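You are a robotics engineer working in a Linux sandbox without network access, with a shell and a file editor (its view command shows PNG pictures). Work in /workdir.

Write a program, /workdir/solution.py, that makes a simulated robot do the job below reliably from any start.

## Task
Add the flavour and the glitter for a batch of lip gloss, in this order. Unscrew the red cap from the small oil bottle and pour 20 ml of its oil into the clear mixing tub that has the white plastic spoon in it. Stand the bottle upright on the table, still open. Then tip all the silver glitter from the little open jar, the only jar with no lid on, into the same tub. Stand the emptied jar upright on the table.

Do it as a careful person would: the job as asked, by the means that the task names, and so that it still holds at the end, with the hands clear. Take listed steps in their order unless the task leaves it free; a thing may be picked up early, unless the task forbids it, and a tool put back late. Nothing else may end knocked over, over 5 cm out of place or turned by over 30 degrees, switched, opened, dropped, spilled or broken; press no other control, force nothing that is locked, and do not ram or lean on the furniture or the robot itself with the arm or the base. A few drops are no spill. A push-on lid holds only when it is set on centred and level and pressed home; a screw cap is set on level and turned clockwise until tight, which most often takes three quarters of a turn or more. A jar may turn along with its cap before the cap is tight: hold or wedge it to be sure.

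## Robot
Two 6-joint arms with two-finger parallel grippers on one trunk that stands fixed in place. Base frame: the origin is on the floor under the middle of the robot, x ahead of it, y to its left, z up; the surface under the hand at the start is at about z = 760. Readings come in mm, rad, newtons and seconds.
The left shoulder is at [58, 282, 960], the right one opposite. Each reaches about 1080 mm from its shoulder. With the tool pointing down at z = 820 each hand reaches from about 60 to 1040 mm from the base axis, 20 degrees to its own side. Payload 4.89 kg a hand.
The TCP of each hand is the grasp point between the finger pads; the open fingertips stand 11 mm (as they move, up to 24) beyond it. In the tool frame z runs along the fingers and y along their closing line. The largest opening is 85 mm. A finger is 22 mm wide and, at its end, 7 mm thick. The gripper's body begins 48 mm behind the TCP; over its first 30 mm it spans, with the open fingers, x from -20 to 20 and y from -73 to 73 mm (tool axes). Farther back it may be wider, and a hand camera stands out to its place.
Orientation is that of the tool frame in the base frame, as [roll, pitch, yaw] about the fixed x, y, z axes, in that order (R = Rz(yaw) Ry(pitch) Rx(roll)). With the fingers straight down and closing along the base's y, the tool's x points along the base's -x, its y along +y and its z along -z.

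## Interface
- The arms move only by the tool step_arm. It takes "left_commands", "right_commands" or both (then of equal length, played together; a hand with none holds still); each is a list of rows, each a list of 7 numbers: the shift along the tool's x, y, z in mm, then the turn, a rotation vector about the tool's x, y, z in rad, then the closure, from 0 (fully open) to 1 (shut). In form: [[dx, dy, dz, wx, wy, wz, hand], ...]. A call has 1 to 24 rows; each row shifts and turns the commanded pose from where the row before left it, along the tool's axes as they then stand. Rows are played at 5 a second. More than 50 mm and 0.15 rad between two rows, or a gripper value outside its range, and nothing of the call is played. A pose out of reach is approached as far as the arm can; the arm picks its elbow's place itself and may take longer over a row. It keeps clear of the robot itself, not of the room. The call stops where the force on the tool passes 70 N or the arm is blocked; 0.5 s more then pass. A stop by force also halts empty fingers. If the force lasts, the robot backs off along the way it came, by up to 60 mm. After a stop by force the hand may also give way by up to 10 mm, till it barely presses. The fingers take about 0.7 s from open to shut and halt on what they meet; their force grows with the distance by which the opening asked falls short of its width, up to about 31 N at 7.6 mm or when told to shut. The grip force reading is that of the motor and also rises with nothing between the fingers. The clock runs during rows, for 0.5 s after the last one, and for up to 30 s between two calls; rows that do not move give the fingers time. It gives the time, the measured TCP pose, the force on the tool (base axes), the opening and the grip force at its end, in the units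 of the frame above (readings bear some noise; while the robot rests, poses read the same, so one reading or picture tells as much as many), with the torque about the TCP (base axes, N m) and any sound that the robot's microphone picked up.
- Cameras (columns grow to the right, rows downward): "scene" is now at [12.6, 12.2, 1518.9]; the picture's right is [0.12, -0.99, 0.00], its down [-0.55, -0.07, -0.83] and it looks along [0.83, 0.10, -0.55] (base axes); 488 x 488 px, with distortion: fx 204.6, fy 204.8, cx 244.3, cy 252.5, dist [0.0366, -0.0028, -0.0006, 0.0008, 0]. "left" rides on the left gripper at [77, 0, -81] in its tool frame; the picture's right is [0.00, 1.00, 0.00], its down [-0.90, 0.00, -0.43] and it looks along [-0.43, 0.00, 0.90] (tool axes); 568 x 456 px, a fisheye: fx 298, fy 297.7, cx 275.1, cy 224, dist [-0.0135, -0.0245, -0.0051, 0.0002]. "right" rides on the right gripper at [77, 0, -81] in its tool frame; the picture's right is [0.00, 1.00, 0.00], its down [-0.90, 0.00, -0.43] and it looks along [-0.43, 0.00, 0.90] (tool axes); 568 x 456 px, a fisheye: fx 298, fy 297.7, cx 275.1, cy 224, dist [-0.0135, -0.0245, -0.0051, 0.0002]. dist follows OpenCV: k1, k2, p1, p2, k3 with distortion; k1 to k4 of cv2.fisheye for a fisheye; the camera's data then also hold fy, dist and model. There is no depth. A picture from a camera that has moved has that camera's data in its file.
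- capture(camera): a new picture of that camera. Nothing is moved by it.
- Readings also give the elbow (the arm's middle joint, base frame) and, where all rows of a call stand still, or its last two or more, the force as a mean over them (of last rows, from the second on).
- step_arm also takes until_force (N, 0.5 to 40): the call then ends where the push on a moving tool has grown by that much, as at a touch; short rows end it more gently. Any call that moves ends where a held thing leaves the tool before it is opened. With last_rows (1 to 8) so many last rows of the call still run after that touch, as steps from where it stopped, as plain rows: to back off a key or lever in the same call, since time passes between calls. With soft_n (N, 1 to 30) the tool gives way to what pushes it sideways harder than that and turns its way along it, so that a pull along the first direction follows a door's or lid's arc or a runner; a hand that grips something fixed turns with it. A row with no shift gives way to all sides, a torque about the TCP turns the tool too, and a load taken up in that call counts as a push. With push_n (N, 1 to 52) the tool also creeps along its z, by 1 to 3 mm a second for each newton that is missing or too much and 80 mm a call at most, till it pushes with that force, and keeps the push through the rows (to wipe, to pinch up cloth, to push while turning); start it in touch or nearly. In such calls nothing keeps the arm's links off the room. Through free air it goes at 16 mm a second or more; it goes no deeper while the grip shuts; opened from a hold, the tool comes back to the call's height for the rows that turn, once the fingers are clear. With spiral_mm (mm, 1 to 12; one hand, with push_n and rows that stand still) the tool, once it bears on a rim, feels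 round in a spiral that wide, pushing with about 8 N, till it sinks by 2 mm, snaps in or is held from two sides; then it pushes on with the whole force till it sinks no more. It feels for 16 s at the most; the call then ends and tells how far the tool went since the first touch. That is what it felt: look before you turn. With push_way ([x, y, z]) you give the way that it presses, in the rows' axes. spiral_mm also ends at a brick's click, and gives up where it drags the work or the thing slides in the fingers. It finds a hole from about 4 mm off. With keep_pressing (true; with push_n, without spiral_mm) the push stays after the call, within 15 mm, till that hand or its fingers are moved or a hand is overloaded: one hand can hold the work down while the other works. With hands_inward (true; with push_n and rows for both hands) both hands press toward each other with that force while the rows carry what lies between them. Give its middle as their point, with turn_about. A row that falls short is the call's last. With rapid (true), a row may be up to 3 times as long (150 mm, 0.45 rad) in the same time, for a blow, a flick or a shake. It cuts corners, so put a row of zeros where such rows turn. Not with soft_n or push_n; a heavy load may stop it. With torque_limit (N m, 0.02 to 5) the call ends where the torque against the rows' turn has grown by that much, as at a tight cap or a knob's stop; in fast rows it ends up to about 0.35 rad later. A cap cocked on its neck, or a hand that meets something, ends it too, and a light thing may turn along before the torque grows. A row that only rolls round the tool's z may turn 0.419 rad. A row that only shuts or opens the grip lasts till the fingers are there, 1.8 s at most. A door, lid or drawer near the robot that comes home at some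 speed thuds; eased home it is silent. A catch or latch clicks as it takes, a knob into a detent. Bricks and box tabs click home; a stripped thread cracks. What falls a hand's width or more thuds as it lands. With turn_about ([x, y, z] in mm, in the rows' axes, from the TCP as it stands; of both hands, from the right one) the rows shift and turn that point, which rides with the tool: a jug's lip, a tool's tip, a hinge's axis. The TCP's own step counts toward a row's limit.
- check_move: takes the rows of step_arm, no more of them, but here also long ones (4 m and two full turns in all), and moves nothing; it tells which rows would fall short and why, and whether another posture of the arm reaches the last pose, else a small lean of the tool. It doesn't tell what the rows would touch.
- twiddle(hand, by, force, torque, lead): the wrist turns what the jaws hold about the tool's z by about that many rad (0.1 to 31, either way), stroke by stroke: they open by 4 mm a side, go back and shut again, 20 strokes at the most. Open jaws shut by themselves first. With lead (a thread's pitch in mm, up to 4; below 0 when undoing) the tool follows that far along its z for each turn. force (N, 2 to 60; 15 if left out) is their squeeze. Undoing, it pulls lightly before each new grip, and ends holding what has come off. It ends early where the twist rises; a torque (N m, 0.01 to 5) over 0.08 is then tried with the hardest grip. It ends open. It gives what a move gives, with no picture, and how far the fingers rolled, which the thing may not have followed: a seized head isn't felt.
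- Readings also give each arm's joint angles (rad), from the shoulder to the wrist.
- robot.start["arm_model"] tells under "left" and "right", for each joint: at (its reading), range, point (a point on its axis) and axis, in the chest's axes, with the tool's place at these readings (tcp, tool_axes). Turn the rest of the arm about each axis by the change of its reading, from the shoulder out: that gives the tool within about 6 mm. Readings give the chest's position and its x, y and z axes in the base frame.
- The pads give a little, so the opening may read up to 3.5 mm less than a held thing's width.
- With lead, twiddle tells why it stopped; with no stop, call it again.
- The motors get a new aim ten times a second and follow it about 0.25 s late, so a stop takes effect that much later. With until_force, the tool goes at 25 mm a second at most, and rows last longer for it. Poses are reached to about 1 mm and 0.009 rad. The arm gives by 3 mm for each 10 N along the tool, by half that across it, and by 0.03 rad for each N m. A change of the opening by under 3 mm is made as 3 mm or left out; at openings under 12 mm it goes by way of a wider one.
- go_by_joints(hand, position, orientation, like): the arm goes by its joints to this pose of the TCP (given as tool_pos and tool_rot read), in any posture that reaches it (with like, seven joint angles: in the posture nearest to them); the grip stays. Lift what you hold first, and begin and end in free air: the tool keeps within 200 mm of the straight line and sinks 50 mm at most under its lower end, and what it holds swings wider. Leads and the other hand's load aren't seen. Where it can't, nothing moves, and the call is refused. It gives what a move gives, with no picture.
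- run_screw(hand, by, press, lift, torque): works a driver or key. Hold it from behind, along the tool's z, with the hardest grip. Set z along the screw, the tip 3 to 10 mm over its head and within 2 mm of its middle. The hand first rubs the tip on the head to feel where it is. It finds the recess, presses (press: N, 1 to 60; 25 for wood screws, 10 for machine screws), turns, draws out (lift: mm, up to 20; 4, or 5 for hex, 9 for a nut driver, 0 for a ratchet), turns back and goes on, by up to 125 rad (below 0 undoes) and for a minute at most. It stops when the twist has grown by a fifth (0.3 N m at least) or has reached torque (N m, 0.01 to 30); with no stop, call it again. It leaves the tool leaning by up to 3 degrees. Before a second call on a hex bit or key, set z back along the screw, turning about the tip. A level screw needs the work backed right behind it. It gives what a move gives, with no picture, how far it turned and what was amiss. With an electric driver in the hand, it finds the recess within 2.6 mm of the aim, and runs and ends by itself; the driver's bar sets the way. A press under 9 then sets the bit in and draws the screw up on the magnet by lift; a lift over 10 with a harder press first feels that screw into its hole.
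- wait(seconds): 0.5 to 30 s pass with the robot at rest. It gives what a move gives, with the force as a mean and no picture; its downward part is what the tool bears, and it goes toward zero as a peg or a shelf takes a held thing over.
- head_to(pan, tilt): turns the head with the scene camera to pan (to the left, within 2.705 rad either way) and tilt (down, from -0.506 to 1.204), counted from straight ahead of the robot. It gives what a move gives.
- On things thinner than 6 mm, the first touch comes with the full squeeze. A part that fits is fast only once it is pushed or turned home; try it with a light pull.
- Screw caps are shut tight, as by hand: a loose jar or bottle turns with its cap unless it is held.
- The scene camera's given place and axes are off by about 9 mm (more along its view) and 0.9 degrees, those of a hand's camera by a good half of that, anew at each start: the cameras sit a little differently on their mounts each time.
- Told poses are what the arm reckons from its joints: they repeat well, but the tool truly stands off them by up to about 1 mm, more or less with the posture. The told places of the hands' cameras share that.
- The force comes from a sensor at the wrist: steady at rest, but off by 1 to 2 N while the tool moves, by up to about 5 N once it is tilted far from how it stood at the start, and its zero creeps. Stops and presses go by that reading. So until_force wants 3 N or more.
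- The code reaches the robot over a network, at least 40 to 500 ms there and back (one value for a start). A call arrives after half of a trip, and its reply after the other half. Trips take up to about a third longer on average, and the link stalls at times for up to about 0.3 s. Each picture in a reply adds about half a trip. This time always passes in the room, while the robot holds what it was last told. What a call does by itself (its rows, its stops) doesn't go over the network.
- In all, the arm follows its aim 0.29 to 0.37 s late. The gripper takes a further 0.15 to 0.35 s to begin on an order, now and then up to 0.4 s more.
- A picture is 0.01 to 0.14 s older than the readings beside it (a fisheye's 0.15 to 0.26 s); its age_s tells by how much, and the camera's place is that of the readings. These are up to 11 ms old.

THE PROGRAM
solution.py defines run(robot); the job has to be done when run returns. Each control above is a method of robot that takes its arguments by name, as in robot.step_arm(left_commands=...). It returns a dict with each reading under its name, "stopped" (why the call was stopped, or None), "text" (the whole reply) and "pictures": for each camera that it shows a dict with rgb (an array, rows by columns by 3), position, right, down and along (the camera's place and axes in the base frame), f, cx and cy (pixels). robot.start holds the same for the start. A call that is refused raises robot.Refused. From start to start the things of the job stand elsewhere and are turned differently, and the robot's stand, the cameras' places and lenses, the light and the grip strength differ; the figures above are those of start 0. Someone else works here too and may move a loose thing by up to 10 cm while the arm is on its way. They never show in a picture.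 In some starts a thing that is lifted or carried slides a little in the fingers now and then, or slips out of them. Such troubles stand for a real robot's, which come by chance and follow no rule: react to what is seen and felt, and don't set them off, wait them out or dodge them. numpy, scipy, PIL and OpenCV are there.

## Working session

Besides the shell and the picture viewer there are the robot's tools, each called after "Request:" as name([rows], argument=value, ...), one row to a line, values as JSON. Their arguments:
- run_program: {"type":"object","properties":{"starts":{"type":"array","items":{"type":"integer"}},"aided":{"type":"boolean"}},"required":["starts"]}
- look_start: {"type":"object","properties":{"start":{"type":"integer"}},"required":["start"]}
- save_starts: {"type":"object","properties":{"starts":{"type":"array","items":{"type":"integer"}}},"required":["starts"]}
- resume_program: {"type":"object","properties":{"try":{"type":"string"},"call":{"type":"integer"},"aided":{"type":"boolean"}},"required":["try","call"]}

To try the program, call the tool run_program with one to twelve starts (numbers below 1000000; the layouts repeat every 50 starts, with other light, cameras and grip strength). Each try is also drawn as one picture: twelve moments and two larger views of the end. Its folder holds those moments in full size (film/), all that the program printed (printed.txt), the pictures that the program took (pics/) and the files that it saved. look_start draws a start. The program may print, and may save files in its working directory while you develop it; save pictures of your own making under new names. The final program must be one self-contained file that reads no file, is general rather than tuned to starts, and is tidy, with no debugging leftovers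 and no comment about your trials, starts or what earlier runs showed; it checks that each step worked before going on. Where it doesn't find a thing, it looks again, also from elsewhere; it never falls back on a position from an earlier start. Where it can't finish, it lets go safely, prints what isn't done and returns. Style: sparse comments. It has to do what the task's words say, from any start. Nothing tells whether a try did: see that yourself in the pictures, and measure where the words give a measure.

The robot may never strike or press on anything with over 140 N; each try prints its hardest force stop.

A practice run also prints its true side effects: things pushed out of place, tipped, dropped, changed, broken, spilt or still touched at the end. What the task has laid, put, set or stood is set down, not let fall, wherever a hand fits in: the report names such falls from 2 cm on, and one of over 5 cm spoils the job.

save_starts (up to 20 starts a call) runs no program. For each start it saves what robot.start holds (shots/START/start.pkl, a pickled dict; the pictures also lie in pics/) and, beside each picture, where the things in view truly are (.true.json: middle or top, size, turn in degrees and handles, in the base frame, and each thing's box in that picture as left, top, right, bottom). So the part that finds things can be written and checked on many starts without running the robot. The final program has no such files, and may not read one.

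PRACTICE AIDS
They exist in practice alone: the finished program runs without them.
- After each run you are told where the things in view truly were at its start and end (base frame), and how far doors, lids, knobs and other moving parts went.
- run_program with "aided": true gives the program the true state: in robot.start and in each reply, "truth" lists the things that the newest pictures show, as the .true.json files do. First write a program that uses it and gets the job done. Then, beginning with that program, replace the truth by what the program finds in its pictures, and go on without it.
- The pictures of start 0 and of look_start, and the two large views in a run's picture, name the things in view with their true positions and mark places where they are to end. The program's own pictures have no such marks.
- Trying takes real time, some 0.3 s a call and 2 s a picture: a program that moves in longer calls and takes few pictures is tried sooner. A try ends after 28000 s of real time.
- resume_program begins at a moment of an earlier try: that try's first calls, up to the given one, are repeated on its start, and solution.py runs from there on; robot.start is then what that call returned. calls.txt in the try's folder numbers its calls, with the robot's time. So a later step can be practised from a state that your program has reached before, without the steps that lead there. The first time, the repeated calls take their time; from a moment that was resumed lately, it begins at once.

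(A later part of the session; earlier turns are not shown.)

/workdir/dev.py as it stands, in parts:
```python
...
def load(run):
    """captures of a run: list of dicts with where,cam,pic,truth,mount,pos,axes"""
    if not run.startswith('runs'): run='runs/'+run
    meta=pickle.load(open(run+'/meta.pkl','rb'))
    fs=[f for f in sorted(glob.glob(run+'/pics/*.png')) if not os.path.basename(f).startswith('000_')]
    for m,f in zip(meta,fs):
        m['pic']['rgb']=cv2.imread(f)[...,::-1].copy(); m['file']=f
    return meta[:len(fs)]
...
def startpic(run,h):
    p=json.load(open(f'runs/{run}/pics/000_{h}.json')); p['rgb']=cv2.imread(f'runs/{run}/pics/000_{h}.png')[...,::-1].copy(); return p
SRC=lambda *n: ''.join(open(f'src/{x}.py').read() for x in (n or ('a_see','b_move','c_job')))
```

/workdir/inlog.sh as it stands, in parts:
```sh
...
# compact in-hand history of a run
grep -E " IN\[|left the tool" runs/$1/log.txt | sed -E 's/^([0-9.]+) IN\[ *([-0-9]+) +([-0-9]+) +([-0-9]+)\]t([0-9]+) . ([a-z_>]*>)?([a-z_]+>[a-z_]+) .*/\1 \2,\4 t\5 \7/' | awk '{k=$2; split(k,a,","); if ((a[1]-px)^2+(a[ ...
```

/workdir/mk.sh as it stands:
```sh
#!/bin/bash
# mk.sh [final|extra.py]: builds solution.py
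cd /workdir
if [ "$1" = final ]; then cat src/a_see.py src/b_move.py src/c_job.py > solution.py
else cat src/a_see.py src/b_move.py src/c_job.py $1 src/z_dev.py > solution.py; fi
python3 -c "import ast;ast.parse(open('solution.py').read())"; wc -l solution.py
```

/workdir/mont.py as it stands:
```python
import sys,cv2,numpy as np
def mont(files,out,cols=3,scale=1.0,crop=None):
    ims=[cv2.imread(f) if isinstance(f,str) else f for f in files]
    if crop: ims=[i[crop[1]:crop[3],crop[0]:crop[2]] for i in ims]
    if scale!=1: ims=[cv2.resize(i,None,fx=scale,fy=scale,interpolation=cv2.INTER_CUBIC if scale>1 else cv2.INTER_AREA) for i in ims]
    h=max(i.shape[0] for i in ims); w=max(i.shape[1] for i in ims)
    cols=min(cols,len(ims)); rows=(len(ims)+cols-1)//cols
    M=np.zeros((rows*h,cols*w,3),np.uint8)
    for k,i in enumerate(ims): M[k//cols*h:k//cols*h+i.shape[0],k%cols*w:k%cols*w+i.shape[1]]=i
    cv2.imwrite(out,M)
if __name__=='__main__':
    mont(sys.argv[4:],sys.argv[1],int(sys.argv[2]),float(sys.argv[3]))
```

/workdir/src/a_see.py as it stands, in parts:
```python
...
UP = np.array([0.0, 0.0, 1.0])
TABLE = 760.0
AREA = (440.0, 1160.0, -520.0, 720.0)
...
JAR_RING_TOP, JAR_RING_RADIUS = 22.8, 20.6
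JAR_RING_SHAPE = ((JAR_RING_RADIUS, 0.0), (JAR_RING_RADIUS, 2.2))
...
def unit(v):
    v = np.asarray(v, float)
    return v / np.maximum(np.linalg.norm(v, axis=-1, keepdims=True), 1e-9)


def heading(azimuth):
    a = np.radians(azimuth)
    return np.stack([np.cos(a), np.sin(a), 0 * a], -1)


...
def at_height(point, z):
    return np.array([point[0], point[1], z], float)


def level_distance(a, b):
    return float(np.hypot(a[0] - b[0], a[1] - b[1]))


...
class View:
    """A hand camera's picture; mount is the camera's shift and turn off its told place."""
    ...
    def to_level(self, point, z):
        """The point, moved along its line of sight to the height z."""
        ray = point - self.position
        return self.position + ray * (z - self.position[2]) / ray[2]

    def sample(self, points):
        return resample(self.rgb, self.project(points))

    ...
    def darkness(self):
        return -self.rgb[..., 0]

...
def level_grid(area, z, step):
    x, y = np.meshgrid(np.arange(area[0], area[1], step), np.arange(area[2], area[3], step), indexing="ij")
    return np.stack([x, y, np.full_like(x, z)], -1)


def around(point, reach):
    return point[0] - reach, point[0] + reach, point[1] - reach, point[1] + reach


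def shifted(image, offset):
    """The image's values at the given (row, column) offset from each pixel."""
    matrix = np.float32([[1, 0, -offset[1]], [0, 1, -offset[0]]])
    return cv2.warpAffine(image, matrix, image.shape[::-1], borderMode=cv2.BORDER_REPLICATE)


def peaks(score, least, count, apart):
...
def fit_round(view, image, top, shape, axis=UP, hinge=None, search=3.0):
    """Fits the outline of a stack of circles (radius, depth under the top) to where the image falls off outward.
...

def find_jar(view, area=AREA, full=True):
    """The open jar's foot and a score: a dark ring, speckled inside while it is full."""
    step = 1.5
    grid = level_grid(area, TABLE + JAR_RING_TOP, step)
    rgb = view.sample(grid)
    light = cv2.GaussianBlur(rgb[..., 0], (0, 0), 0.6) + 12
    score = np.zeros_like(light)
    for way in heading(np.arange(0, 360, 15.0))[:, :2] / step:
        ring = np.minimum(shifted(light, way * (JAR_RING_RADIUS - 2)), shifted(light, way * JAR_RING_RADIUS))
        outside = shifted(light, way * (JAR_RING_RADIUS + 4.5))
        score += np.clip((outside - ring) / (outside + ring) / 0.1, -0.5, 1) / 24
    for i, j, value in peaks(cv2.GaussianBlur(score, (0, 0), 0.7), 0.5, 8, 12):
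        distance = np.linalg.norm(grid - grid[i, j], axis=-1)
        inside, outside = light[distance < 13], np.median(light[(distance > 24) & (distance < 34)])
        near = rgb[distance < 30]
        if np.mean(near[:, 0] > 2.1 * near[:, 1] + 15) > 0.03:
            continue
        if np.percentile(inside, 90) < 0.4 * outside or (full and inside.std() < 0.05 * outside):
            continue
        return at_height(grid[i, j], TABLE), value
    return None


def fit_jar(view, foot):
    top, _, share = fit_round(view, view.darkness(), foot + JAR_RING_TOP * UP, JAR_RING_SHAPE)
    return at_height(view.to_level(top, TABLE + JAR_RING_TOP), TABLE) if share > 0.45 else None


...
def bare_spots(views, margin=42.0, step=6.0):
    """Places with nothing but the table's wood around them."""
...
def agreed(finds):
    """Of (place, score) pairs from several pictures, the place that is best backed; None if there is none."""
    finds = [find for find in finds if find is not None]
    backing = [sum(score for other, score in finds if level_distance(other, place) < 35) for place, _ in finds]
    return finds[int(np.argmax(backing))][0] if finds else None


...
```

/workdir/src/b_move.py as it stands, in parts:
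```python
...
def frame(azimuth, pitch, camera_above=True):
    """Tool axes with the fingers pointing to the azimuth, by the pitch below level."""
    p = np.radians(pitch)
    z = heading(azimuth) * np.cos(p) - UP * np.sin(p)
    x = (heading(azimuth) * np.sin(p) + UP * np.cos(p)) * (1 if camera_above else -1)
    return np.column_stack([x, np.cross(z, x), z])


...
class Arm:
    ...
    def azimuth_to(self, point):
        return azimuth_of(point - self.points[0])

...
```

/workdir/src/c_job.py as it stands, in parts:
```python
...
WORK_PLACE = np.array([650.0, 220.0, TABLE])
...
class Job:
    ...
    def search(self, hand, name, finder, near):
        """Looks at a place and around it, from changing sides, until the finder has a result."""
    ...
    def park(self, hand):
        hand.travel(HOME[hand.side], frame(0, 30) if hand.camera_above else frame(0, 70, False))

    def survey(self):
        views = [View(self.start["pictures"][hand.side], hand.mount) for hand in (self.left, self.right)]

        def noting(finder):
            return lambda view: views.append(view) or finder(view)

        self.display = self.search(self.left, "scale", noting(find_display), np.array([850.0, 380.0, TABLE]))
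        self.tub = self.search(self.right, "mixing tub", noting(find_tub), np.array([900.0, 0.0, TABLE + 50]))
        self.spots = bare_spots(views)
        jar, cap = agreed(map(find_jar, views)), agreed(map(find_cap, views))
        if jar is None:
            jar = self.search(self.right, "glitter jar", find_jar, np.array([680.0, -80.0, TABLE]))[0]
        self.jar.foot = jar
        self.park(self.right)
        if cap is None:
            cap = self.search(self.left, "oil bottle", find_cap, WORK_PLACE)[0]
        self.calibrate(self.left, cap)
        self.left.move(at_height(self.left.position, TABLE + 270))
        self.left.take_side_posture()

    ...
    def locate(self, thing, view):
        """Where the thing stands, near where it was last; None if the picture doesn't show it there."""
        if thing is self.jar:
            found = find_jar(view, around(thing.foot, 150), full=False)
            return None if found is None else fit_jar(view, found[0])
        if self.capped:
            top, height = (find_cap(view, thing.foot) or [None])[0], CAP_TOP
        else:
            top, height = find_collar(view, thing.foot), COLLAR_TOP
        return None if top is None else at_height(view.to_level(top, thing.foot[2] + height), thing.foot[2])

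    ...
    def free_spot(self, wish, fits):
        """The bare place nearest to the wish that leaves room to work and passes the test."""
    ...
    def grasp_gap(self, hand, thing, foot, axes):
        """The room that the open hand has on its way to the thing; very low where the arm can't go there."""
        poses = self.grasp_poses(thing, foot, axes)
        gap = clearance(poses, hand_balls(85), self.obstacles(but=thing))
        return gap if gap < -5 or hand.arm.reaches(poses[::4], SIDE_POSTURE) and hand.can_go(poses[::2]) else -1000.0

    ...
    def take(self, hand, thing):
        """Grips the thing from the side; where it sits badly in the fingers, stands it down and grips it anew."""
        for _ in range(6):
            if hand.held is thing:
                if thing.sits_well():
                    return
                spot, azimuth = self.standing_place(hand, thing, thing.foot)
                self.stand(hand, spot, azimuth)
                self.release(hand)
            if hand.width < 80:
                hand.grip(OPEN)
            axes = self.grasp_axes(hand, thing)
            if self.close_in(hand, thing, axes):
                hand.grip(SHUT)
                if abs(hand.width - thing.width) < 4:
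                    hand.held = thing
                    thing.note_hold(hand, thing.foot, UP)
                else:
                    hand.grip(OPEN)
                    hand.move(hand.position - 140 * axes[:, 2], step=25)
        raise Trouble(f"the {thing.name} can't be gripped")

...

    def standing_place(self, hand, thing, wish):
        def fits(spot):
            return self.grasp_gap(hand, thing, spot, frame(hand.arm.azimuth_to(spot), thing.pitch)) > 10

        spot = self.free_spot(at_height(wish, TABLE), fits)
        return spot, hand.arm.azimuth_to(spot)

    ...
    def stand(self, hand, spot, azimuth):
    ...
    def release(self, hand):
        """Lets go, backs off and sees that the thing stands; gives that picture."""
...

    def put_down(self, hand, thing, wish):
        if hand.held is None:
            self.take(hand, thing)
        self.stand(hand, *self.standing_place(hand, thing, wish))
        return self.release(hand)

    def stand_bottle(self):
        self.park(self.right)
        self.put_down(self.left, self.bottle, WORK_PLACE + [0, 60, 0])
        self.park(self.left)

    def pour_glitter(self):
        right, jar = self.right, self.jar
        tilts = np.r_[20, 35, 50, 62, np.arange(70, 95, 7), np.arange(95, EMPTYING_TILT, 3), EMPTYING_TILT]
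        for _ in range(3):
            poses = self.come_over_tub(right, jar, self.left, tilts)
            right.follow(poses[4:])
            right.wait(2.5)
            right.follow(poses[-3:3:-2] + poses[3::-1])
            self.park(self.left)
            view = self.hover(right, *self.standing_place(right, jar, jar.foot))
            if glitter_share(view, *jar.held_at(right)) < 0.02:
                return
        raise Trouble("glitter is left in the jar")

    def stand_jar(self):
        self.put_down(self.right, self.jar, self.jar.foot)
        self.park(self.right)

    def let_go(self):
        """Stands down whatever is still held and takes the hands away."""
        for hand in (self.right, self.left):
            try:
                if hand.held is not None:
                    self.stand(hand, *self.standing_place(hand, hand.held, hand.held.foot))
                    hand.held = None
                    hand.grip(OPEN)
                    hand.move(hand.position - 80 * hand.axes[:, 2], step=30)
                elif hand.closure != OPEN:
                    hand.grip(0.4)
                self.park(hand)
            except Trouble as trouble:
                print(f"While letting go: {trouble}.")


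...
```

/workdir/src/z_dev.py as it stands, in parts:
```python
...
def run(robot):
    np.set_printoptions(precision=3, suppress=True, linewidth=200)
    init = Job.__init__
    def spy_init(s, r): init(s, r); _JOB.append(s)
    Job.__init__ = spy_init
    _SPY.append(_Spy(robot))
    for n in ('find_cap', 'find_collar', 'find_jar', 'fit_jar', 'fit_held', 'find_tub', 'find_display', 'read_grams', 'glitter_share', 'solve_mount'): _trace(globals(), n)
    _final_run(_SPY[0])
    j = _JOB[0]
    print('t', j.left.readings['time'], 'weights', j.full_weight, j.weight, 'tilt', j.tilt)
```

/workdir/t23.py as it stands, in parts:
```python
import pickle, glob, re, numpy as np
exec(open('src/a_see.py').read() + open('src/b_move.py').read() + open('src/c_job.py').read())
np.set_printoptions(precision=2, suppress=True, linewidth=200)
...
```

```bash
cd /workdir && grep -a -A1 "close_in" runs/023_start352/log.txt | grep -a -v "PIC\|^--" | cut -c1-150 | sed -n '1,48p'; grep -a -c "unscrew>roll" runs/02[23]_*/log.txt | tr '\n' ' ' | sed 's/runs\///g; s/\/log.txt//g'
```

```text
29.9 l uncap>hold_for_opening>take>close_in>travel n6 [510.6, 317.8, 845.9] w85.1 F[0.1, -2.1, 1.0] 
     = find_cap (array([639.795, 287.43 , 857.226]), 1.0)
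32.0 l uncap>hold_for_opening>take>close_in>move n4 [595.6, 297.4, 820.0] w85.1 F[-0.2, -2.3, 0.8] 
     = find_cap (array([640.351, 287.194, 856.483]), 0.984375)
33.8 l uncap>hold_for_opening>take>close_in>move n2 [641.5, 286.9, 804.8] w85.1 F[-0.2, -2.0, 0.7] 
     = find_cap (array([640.297, 287.233, 856.63 ]), 1.0)
132.1 l pour_oil>come_over_tub>take>close_in>travel n5 [740.3, 454.0, 864.4] w85.1 F[-0.1, -2.9, 1.7] 
     = find_collar [873.531 460.649 857.01 ]
134.2 l pour_oil>come_over_tub>take>close_in>move n4 [826.9, 458.2, 837.7] w85.1 F[0.1, -2.8, 0.7] 
     = find_collar [871.364 460.398 858.246]
135.8 l pour_oil>come_over_tub>take>close_in>move n2 [872.2, 460.6, 822.9] w85.1 F[0.2, -2.4, 1.4] 
     = find_collar [871.475 460.657 858.193]
184.2 l stand_bottle>put_down>take>close_in>move n1 [732.7, 454.5, 864.1] w85.1 F[0.0, -2.3, 1.5] 
     = find_collar [866.89  460.698 856.943]
186.2 l stand_bottle>put_down>take>close_in>move n4 [818.6, 458.0, 837.2] w85.1 F[-0.5, -2.3, 0.9] 
     = find_collar [864.683 460.786 858.469]
188.1 l stand_bottle>put_down>take>close_in>move n3 [867.0, 461.2, 823.4] w85.1 F[0.1, -2.6, 1.5] 
     = find_collar [864.876 460.655 858.077]
208.9 r pour_glitter>come_over_tub>take>close_in>travel n10 [698.5, -163.0, 846.3] w85.1 F[-0.6, 0.7, 0.6] 
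     = find_jar (array([ 690.5, -181. ,  760. ]), 0.9641936421394348)
210.3 r pour_glitter>come_over_tub>take>close_in>move n1 [699.9, -163.7, 845.2] w85.1 F[-0.7, 0.6, 0.8] 
213.0 r pour_glitter>come_over_tub>take>close_in>travel n8 [568.2, -226.1, 846.2] w85.1 F[-0.9, -0.1, 0.5] 
     = find_jar (array([ 689.514, -178.209,  760.   ]), 0.9822162985801697)
215.1 r pour_glitter>come_over_tub>take>close_in>move n4 [643.5, -197.2, 803.8] w85.1 F[-0.9, 0.3, 0.6] 
     = find_jar (array([ 688.783, -178.841,  760.   ]), 0.9900645613670349)
216.7 r pour_glitter>come_over_tub>take>close_in>move n2 [684.7, -180.9, 782.1] w85.1 F[-0.6, 0.3, 0.5] 
     = find_jar (array([ 688.158, -179.087,  760.   ]), 0.9804795980453491)
022_start1021:9 022_start107:9 022_start1122:9 022_start1223:9 022_start213:9 022_start314:9 022_start415:9 022_start516:0 022_start617:9 022_start718:9 022_start819:9 022_start920:9 023_start1060:9 023_start1161:9 023_start150:9 023_start251:9 023_start352:9 023_start453:9 023_start516:9 023_start554:9 023_start655:9 023_start756:9 023_start858:9 023_start959:9 
```

```bash
cd /workdir && sed -n '1,16p' runs/023_start352/log.txt | cut -c1-170; grep -a -v "^     =\|PIC\|unscrew>grip\|unscrew>roll\|unscrew>move" runs/023_start1161/log.txt | grep -a "pour_glitter" | cut -c1-120
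```

```text
1.9 l survey>search>look_at>travel n4 [700.1, 387.2, 1020.3] w85.1 F[-0.6, -1.0, 1.1] 
  PIC 1 left survey>search>look_at {}
     = find_display (array([775.25, 464.75, 778.  ]), 0.0)
4.7 r survey>search>look_at>travel n6 [766.1, -67.4, 1069.8] w85.1 F[-0.2, 0.2, 0.7] 
  PIC 2 right survey>search>look_at {}
     = find_tub [862.  54. 830.]
     = find_jar (array([ 819.5, -115. ,  760. ]), 0.7267912030220032)
     = find_jar (array([ 696.5, -178. ,  760. ]), 0.9979624152183533)
     = find_jar (array([803., -88., 760.]), 0.7192421555519104)
     = find_jar (array([773. , 711.5, 760. ]), 0.8056821227073669)
     = find_cap (array([641.45 , 285.031, 853.562]), 0.984375)
     = find_cap (array([641.116, 301.048, 856.121]), 1.0)
     = find_cap (array([634.956, 291.802, 861.886]), 1.0)
     = find_cap (array([632.582, 292.69 , 858.576]), 1.0)
10.9 r survey>park>travel n10 [559.9, -430.1, 1046.2] w85.1 F[-0.2, -0.7, 0.4] 
13.5 l survey>calibrate>sight_cap>travel n9 [598.1, 295.2, 977.7] w85.1 F[0.5, -0.7, 0.1] 
233.4 r pour_glitter>come_over_tub>take>close_in>travel n12 [657.5, -22.4, 845.6] w85.3 F[-2.9, 1.7, 0.1] 
235.8 r pour_glitter>come_over_tub>take>close_in>move n4 [706.2, 48.6, 804.4] w85.3 F[-3.3, 1.7, -0.2] 
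238.0 r pour_glitter>come_over_tub>take>close_in>move n3 [734.4, 84.9, 781.4] w85.3 F[-3.4, 1.6, -0.1] 
241.5 r pour_glitter>come_over_tub>take>grip n1 [734.5, 84.8, 781.7] w40.7 F[-3.4, 1.3, -0.3] 
245.4 l pour_glitter>come_over_tub>watch_tub>look_at>travel n8 [807.2, 191.0, 956.0] w85.3 F[0.3, -1.3, -1.2] 
249.2 r pour_glitter>come_over_tub>travel n10 [901.8, -9.6, 891.5] w40.7 F[-3.3, 0.6, -0.9] 
252.8 r pour_glitter>come_over_tub n9 [906.2, -18.5, 912.8] w40.7 F[-4.1, 1.0, -0.4] 
259.0 r pour_glitter n22 [906.0, -10.1, 933.0] w40.7 F[-3.7, 0.6, -0.3] 
262.3 l pour_glitter>wait n0 [807.3, 190.9, 956.0] w85.3 F[0.0, -1.1, -0.5] 
268.1 r pour_glitter n24 [901.7, -9.4, 890.6] w40.7 F[-3.8, 0.5, -0.1] 
271.7 l pour_glitter>park>travel n8 [561.9, 430.5, 1049.9] w85.3 F[0.2, 0.4, -0.9] 
276.5 r pour_glitter>hover>travel n9 [742.0, 149.5, 821.2] w40.3 F[-2.7, 1.5, 0.0] 
```

```bash
cd /workdir && cat dev.py | head -30; ls runs/023_start352/ runs/023_start352/pics | head -16; cat runs/023_start352/pics/000_left.json | head -c 600
```

```text
import pickle,glob,json,os,sys,time,numpy as np,cv2
from mont import mont
np.set_printoptions(precision=2,suppress=True,linewidth=200)
def load(run):
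    """captures of a run: list of dicts with where,cam,pic,truth,mount,pos,axes"""
    if not run.startswith('runs'): run='runs/'+run
    meta=pickle.load(open(run+'/meta.pkl','rb'))
    fs=[f for f in sorted(glob.glob(run+'/pics/*.png')) if not os.path.basename(f).startswith('000_')]
    for m,f in zip(meta,fs):
        m['pic']['rgb']=cv2.imread(f)[...,::-1].copy(); m['file']=f
    return meta[:len(fs)]
def tru(m,name,near=None):
    for t in m['truth'] or []:
        if t['name']==name and (name!='glitter jar' or t['centre'][1]<500): return t
def startpic(run,h):
    p=json.load(open(f'runs/{run}/pics/000_{h}.json')); p['rgb']=cv2.imread(f'runs/{run}/pics/000_{h}.png')[...,::-1].copy(); return p
SRC=lambda *n: ''.join(open(f'src/{x}.py').read() for x in (n or ('a_see','b_move','c_job')))
runs/023_start352/:
calls.txt
film
film.png
log.txt
meta.pkl
pics
printed.txt
solution.py

runs/023_start352/pics:
000_left.json
000_left.png
000_right.json
000_right.png
000_scene.json
{"position": [528.8, 414.5, 1193.4], "right": [0.0027, 1.0, -0.0003], "down": [0.9026, -0.0024, 0.4306], "along": [0.4306, -0.0014, -0.9026], "f": 298.0, "cx": 275.1, "cy": 224.0, "fy": 297.7, "dist": [-0.0135, -0.0245, -0.0051, 0.0002], "model": "fisheye", "age_s": 0.154}
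```

```bash
cd /workdir && cat > t26.py <<'EOF'
from dev import *
from multiprocessing import Pool
exec(SRC())
def truth(layout):
    for f in glob.glob(f'shots/{layout}/**/*.true.json', recursive=True):
        d = json.load(open(f)); d = d if isinstance(d, list) else d.get('things', d)
        for t in d:
            if t['name'] == 'glitter jar' and t['centre'][1] < 500: return np.array(t['centre'])
def views_of(run):
    return [View(startpic(run, h), np.zeros(6)) for h in ('left', 'right')] + [View(m['pic'], np.zeros(6)) for m in load(run) if m['where'].startswith('survey>search')]
def cands(view):
    step = 1.5
    grid = level_grid(AREA, TABLE + JAR_RING_TOP, step)
    rgb = view.sample(grid)
    light = cv2.GaussianBlur(rgb[..., 0], (0, 0), 0.6) + 12
    score = np.zeros_like(light)
    for way in heading(np.arange(0, 360, 15.0))[:, :2] / step:
        ring = np.minimum(shifted(light, way * (JAR_RING_RADIUS - 2)), shifted(light, way * JAR_RING_RADIUS))
        outside = shifted(light, way * (JAR_RING_RADIUS + 4.5))
        score += np.clip((outside - ring) / (outside + ring) / 0.1, -0.5, 1) / 24
    out = []
    for i, j, value in peaks(cv2.GaussianBlur(score, (0, 0), 0.7), 0.5, 8, 12):
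        distance = np.linalg.norm(grid - grid[i, j], axis=-1)
        inside, outside = light[distance < 13], np.median(light[(distance > 24) & (distance < 34)])
        near = rgb[distance < 30]
        if np.mean(near[:, 0] > 2.1 * near[:, 1] + 15) > 0.03: continue
        if np.percentile(inside, 90) < 0.4 * outside or inside.std() < 0.05 * outside: continue
        top, _, share = fit_round(view, view.darkness(), grid[i, j], JAR_RING_SHAPE)
        out.append((grid[i, j][:2], value, share, top[2] - grid[i, j][2], np.linalg.norm(grid[i, j] - view.position)))
    return out
def one(run):
    t = truth(int(run.split('start')[1]) % 50)
    return run, t, [cands(v) for v in views_of(run)]
if __name__ == '__main__':
    runs = [r[5:] for r in sorted(glob.glob('runs/01[4589]_*') + glob.glob('runs/02[0-9]_*')) if os.path.exists(r + '/meta.pkl')]
    res = Pool(6).map(one, runs); pickle.dump(res, open('t26.pkl', 'wb'))
    T, F = [], []
    for run, t, vs in res:
        if t is None: print('no truth', run); continue
        for k, cs in enumerate(vs):
            for c in cs: (T if np.linalg.norm(c[0] - t[:2]) < 30 else F).append((run, k, *c))
        best = [max([c[1] for c in cs if np.linalg.norm(c[0] - t[:2]) < 30], default=0) for cs in vs]
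        if sum(b > 0.88 for b in best) < 2: print(run, np.round(best, 2))
    for name, L in (('true', T), ('false', F)):
        a = np.array([l[3:] for l in L]); print(name, len(L)); print(np.percentile(a, [0, 2, 10, 50, 90, 98, 100], axis=0))
    for l in sorted(F, key=lambda l: -l[3])[:10]: print(l[0], l[1], l[2], np.round(l[3:], 2))
EOF
time python3 t26.py
```

```text
014_start8 [0.88 0.93 0.   0.  ]
019_start8 [0.88 0.93]
022_start1122 [0.   0.98 0.   0.  ]
023_start352 [0.66 1.   0.   0.  ]
true 234
[[  0.64   0.36  -7.27 331.86]
 [  0.7    0.41  -3.71 353.22]
 [  0.75   0.52  -1.24 442.74]
 [  0.99   0.91   5.01 565.78]
 [  1.     1.    11.28 683.74]
 [  1.     1.    16.21 743.08]
 [  1.     1.    18.95 817.68]]
false 748
[[   0.56    0.22  -12.35  309.86]
 [   0.61    0.27   -6.62  319.47]
 [   0.64    0.33   -1.48  385.5 ]
 [   0.7     0.47    1.36  742.73]
 [   0.82    0.67    5.26  993.67]
 [   0.89    0.77   11.   1078.18]
 [   0.98    0.91   18.37 1129.69]]
022_start516 2 [746.  11.] [  0.98   0.72  -2.21 491.22]
023_start516 2 [746.  11.] [  0.98   0.72  -2.21 491.22]
015_start21 2 [ 908. -163.] [  0.96   0.5   -1.92 693.83]
022_start1021 0 [1050.5 -377.5] [  0.95   0.48   0.74 996.6 ]
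023_start858 2 [ 899.  -128.5] [  0.93   0.55  -0.79 663.29]
015_start6 2 [ 894.5 -149.5] [  0.92   0.48  -1.36 675.85]
018_start26 2 [ 857. -142.] [  0.92   0.42  -1.87 654.68]
014_start8 2 [ 908. -151.] [  0.91   0.5   -1.89 684.62]
014_start11 2 [ 848. -121.] [  0.91   0.41  -1.31 633.47]
023_start756 2 [ 902. -133.] [  0.91   0.5   -0.69 667.45]
real	1m49.098s
user	3m7.334s
sys	0m24.154s
```

```bash
cd /workdir && cat > t27.py <<'EOF'
import pickle, numpy as np
np.set_printoptions(precision=2, suppress=True, linewidth=200)
res = pickle.load(open('t26.pkl', 'rb'))
for name, w in (('score', lambda c: c[1]), ('s*sh', lambda c: c[1] * c[2]), ('(s*sh)^2', lambda c: (c[1] * c[2]) ** 2), ('(s*sh)^4', lambda c: (c[1] * c[2]) ** 4)):
    out = []
    for run, t, vs in res:
        cs = [max(v, key=w) for v in vs if v]
        back = [(sum(w(o) for o in cs if np.linalg.norm(o[0] - c[0]) < 35), np.linalg.norm(c[0] - t[:2]) < 30, c) for c in cs]
        bt = max([b for b, ok, _ in back if ok], default=0); bf = max([b for b, ok, _ in back if not ok], default=1e-3)
        out.append((round(bt / bf, 2), run))
    print(name, sorted(out)[:6])
F = [(c[1] * c[2], run, k, c) for run, t, vs in res for k, v in enumerate(vs) for c in v if np.linalg.norm(c[0] - t[:2]) >= 30]
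for f in sorted(F, key=lambda f: -f[0])[:12]: print(round(f[0], 2), f[1], f[2], f[3][0], np.round(f[3][1:], 2))
print(sorted((round(max([c[1] * c[2] for v in vs for c in v if np.linalg.norm(c[0] - t[:2]) < 30]), 2), run) for run, t, vs in res)[:8])
EOF
python3 t27.py | sed 's/np.float64//g'; grep -a -h -A2 "PIC.*\(close_in\|release\)" runs/02[23]_*/log.txt runs/01[89]_*/log.txt | grep -a "= find_jar" | sed 's/.*), //; s/)//' | sort -n | head -5
```

```text
score [(0.69, '023_start352'), (1.22, '022_start1122'), (1.98, '014_start8'), (2.08, '015_start21'), (2.09, '023_start858'), (2.13, '018_start26')]
s*sh [(1.42, '023_start352'), (2.12, '022_start1122'), (2.28, '014_start8'), (2.59, '015_start22'), (2.68, '014_start9'), (2.84, '018_start28')]
(s*sh)^2 [(2.61, '014_start8'), (3.41, '015_start22'), (3.9, '023_start352'), (4.03, '018_start28'), (4.24, '014_start0'), (4.25, '018_start26')]
(s*sh)^4 [(3.41, '014_start8'), (6.09, '015_start22'), (7.83, '022_start920'), (8.11, '018_start28'), (8.99, '014_start0'), (9.03, '018_start26')]
0.7 022_start516 2 [746.  11.] [  0.98   0.72  -2.21 491.22]
0.7 023_start516 2 [746.  11.] [  0.98   0.72  -2.21 491.22]
0.69 018_start28 3 [882.5 714.5] [  0.77   0.89  10.98 914.26]
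0.68 022_start516 2 [1064.  -383.5] [  0.86   0.8    0.6  946.74]
0.68 023_start516 2 [1064.  -383.5] [  0.86   0.8    0.6  946.74]
0.68 015_start22 3 [779. 698.] [  0.77   0.89  11.34 879.46]
0.67 022_start920 2 [711.5 -13. ] [  0.8    0.84  -2.76 502.6 ]
0.66 022_start415 3 [885.5 635. ] [  0.82   0.81   9.72 842.36]
0.64 023_start554 2 [650.   75.5] [  0.82   0.78  -0.35 420.41]
0.64 018_start27 2 [1058.  -401.5] [  0.77   0.83   0.83 959.03]
0.63 018_start28 0 [696.5 -67. ] [  0.85   0.75   5.06 557.95]
0.63 014_start4 2 [648.5  71. ] [  0.84   0.75   7.95 423.95]
[(0.7, '014_start8'), (0.7, '019_start8'), (0.83, '018_start25'), (0.86, '018_start24'), (0.87, '023_start453'), (0.87, '023_start858'), (0.88, '014_start0'), (0.9, '014_start17')]
0.8310239315032959
0.8974959850311279
0.9227219820022583
0.9277806878089905
0.9318147897720337
```

```bash
cd /workdir && python3 - <<'EOF'
def sub(path, old, new):
    s = open(path).read()
    assert s.count(old) == 1, (path, old[:60], s.count(old))
    open(path, 'w').write(s.replace(old, new))
A, C = 'src/a_see.py', 'src/c_job.py'
sub(A, '''def find_jar(view, area=AREA, full=True):
    """The open jar's foot and a score: a dark ring, speckled inside while it is full."""
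''', '''def find_jar(view, area=AREA, full=True, least=0.4):
    """The open jar's foot and a score, or None: a dark ring, speckled inside while it is full."""
''')
sub(A, '''    for i, j, value in peaks(cv2.GaussianBlur(score, (0, 0), 0.7), 0.5, 8, 12):
''', '''    best = None
    for i, j, value in peaks(cv2.GaussianBlur(score, (0, 0), 0.7), 0.5, 8, 12):
''')
sub(A, '''        return at_height(grid[i, j], TABLE), value
    return None


def fit_jar(view, foot):
    top, _, share = fit_round(view, view.darkness(), foot + JAR_RING_TOP * UP, JAR_RING_SHAPE)
    return at_height(view.to_level(top, TABLE + JAR_RING_TOP), TABLE) if share > 0.45 else None
''', '''        top, _, share = fit_round(view, view.darkness(), grid[i, j], JAR_RING_SHAPE)
        if value * share > least:
            least = value * share
            best = at_height(view.to_level(top, TABLE + JAR_RING_TOP), TABLE), least
    return best
''')
sub(A, "sum(score for other, score in finds", "sum(score ** 4 for other, score in finds")
EOF
cat > t28.py <<'EOF'
from dev import *
from multiprocessing import Pool
exec(SRC('a_see'))
def one(run):
    out = []
    log = open(f'runs/{run}/log.txt').read().split('  PIC ')[1:]
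    for m, txt in zip(load(run), log):
        if m['cam'] != 'right' or not ('close_in' in m['where'] or 'release' in m['where']) or '= fit_jar [' not in txt: continue
        old = np.array(txt.split('= fit_jar [')[1].split(']')[0].split(), float)
        v = View(m['pic'], m['mount'])
        f = find_jar(v, around(old, 150), full=False, least=0.0)
        g = View(dict(m['pic']), m['mount'])
        fs = [find_jar(v, a, full=False, least=0.0) for a in ((old[0] + 35, old[0] + 250, old[1] - 250, old[1] + 250), (old[0] - 150, old[0] + 150, old[1] + 35, old[1] + 250), (old[0] - 150, old[0] + 150, old[1] - 250, old[1] - 35))]
        out.append((run, m['where'][-16:], np.linalg.norm(m['pos'] - old), f[1], level_distance(f[0], old), max([x[1] for x in fs if x], default=0)))
    return out
if __name__ == '__main__':
    runs = [r[5:] for r in sorted(glob.glob('runs/01[89]_*') + glob.glob('runs/02[2-9]_*')) if os.path.exists(r + '/meta.pkl')]
    R = sum(Pool(6).map(one, runs), [])
    print(len(R)); print('lowest true'); [print(r[:2], np.round(r[2:], 2)) for r in sorted(R, key=lambda r: r[3])[:6]]
    print('shift', max(r[4] for r in R)); print('highest false'); [print(r[:2], np.round(r[2:], 2)) for r in sorted(R, key=lambda r: -r[5])[:6]]
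EOF
time python3 t28.py
```

```text
183
lowest true
('018_start25', 'ub>take>close_in') [22.25  0.34  4.55  0.36]
('023_start554', 'ub>take>close_in') [66.17  0.74  0.03  0.31]
('019_start4', 'ub>take>close_in') [170.95   0.77   0.01   0.31]
('019_start4', 'ub>take>close_in') [65.33  0.78  0.02  0.32]
('018_start63', 'ub>take>close_in') [153.82   0.8    0.06   0.5 ]
('018_start65', 'ub>take>close_in') [152.99   0.81   0.04   0.42]
shift 4.549891678472406
highest false
('023_start959', 'put_down>release') [154.7    1.     0.05   0.54]
('019_start1', 'ub>take>close_in') [184.13   0.84   0.13   0.51]
('022_start107', 'put_down>release') [155.08   1.     0.04   0.51]
('023_start959', 'ub>take>close_in') [154.04   0.9    0.01   0.5 ]
('018_start63', 'ub>take>close_in') [153.82   0.8    0.06   0.5 ]
('023_start655', 'put_down>release') [155.39   0.97   0.02   0.48]
real	0m48.644s
user	1m30.686s
sys	0m4.108s
```

```bash
cd /workdir && grep -a -A2 "PIC.*right.*close_in" runs/018_start25/log.txt | grep -a -v "^--" | cut -c1-230 | sed 's/pour_glitter>come_over_tub>take>//'; cat > t29.py <<'EOF'
from dev import *
exec(SRC('a_see'))
ms = [m for m in load('018_start25') if m['cam'] == 'right' and 'close_in' in m['where']]
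cv2.imwrite('pics/j25.png', np.hstack([cv2.resize(m['pic']['rgb'][120:400, 150:420, ::-1], None, fx=2, fy=2) for m in ms[-3:]]))
EOF
python3 t29.py
```

```text
  PIC 32 right close_in {'cher': ([651.0, 276.0, 806.0], 0), 'mixi': ([960.0, 0.0, 799.0], 0), 'glit': ([802.0, -257.0, 776.0], 0)}
     = find_jar (array([ 800. , -257.5,  760. ]), 0.9910502433776855)
     = fit_jar [ 801.606 -257.482  760.   ]
  PIC 33 right close_in {'cher': ([651.0, 276.0, 806.0], 0), 'mixi': ([960.0, 0.0, 799.0], 0), 'glit': ([802.0, -257.0, 776.0], 0)}
     = find_jar (array([ 800.106, -257.482,  760.   ]), 0.9740228652954102)
     = fit_jar [ 802.464 -257.117  760.   ]
  PIC 34 right close_in {'cher': ([651.0, 276.0, 806.0], 0), 'mixi': ([960.0, 0.0, 799.0], 0), 'glit': ([802.0, -257.0, 776.0], 0)}
     = find_jar (array([ 803.964, -258.617,  760.   ]), 0.8310239315032959)
     = fit_jar [ 801.697 -257.499  760.   ]
```

View /workdir/pics/j25.png

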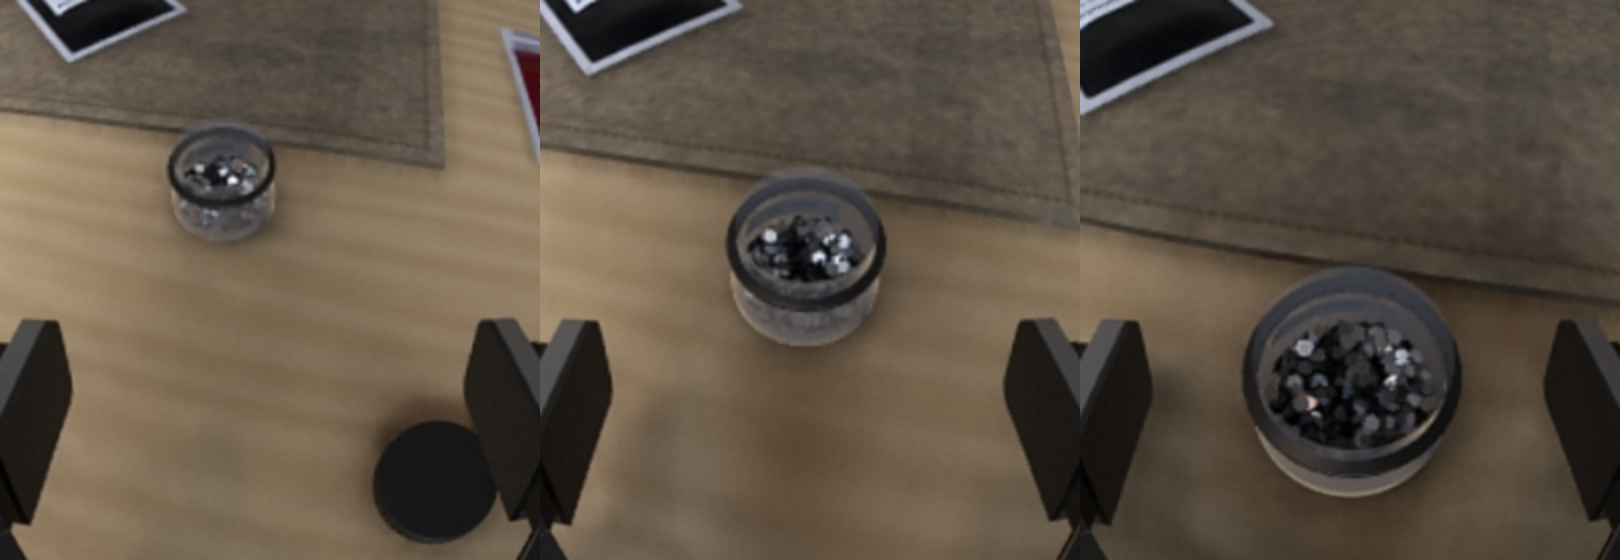

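```bash
cd /workdir && python3 - <<'EOF'
def sub(path, old, new):
    s = open(path).read()
    assert s.count(old) == 1, (path, old[:60], s.count(old))
    open(path, 'w').write(s.replace(old, new))
A, C = 'src/a_see.py', 'src/c_job.py'
sub(A, '''        top, _, share = fit_round(view, view.darkness(), grid[i, j], JAR_RING_SHAPE)
''', '''        away = unit(at_height(grid[i, j] - view.position, 0))
        top, _, share = max((fit_round(view, view.darkness(), grid[i, j] + offset * away, JAR_RING_SHAPE)
                             for offset in (0, -2, 2)), key=lambda fit: fit[2])
''')
sub(C, '''            found = find_jar(view, around(thing.foot, 150), full=False)
            return None if found is None else fit_jar(view, found[0])
''', '''            found = find_jar(view, around(thing.foot, 150), 0.6, thing.full) or find_jar(view, around(thing.foot, 40))
            return found and found[0]
''')
EOF
time python3 t28.py
```

```text
183
lowest true
('018_start25', 'ub>take>close_in') [22.25  0.7   0.03  0.36]
('023_start554', 'ub>take>close_in') [66.17  0.74  0.03  0.31]
('019_start4', 'ub>take>close_in') [170.95   0.77   0.01   0.32]
('018_start65', 'ub>take>close_in') [152.99   0.81   0.04   0.42]
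('018_start63', 'ub>take>close_in') [153.82   0.81   0.05   0.5 ]
('019_start4', 'ub>take>close_in') [65.33  0.82  0.02  0.33]
shift 0.15191077997655855
highest false
('023_start959', 'put_down>release') [154.7    1.     0.05   0.55]
('023_start959', 'ub>take>close_in') [154.04   0.92   0.05   0.53]
('019_start1', 'ub>take>close_in') [184.13   0.84   0.13   0.51]
('022_start107', 'put_down>release') [155.08   1.     0.04   0.51]
('018_start63', 'ub>take>close_in') [153.82   0.81   0.05   0.5 ]
('023_start655', 'put_down>release') [155.39   0.98   0.02   0.48]
real	2m29.629s
user	4m25.834s
sys	0m6.386s
```

```bash
cd /workdir && python3 - <<'EOF'
def sub(path, old, new):
    s = open(path).read()
    assert s.count(old) == 1, (path, old[:60], s.count(old))
    open(path, 'w').write(s.replace(old, new))
A, C = 'src/a_see.py', 'src/c_job.py'
sub(A, "def find_jar(view, area=AREA, full=True, least=0.4):", "def find_jar(view, area=AREA, least=0.35, full=True):")
sub(C, '''            found = find_jar(view, around(thing.foot, 150), 0.6, thing.full) or find_jar(view, around(thing.foot, 40))
''', '''            found = (find_jar(view, around(thing.foot, 150), least=0.62, full=False)
                     or find_jar(view, around(thing.foot, 40), full=False))
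''')
sub(C, '''        self.spots = bare_spots(views)
        jar, cap = agreed(map(find_jar, views)), agreed(map(find_cap, views))
        if jar is None:
            jar = self.search(self.right, "glitter jar", find_jar, np.array([680.0, -80.0, TABLE]))[0]
        self.jar.foot = jar
        self.park(self.right)
''', '''        jar = agreed(map(find_jar, views))
        self.jar.foot = self.search(self.right, "glitter jar", noting(lambda view: find_jar(view, least=0.7)),
                                    np.array([680.0, -80.0, TABLE]) if jar is None else jar)[0]
        self.park(self.right)
        self.spots = bare_spots(views)
        cap = agreed(map(find_cap, views))
''')
sub(C, '''    def standing_place(self, hand, thing, wish):
        def fits(spot):
            return self.grasp_gap(hand, thing, spot, frame(hand.arm.azimuth_to(spot), thing.pitch)) > 10

        spot = self.free_spot(at_height(wish, TABLE), fits)
''', '''    def standing_place(self, hand):
        """A free spot in the front of the table for the held thing, and the azimuth to come from."""
        thing = hand.held

        def fits(spot):
            return self.grasp_gap(hand, thing, spot, frame(hand.arm.azimuth_to(spot), thing.pitch)) > 10

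        spot = self.free_spot(thing.foot if thing is self.jar else WORK_PLACE + [0, 60, 0], fits)
''')
sub(C, '''                spot, azimuth = self.standing_place(hand, thing, thing.foot)
                self.stand(hand, spot, azimuth)
''', '''                self.stand(hand, *self.standing_place(hand))
''')
sub(C, '''    def put_down(self, hand, thing, wish):
        if hand.held is None:
            self.take(hand, thing)
        self.stand(hand, *self.standing_place(hand, thing, wish))
        return self.release(hand)
''', '''    def put_down(self, hand, thing):
        if hand.held is None:
            self.take(hand, thing)
        self.stand(hand, *self.standing_place(hand))
        self.release(hand)
        self.park(hand)
''')
sub(C, '''        self.put_down(self.left, self.bottle, WORK_PLACE + [0, 60, 0])
        self.park(self.left)
''', '''        self.put_down(self.left, self.bottle)
''')
sub(C, "self.standing_place(right, jar, jar.foot)", "self.standing_place(right)")
sub(C, '''        self.put_down(self.right, self.jar, self.jar.foot)
        self.park(self.right)
''', '''        self.put_down(self.right, self.jar)
''')
sub(C, "self.standing_place(hand, hand.held, hand.held.foot)", "self.standing_place(hand)")
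sub('src/z_dev.py', "'fit_jar', ", "")
EOF
./mk.sh; awk 'length>120' src/[abc]*.py
```

```text
1192 solution.py
```

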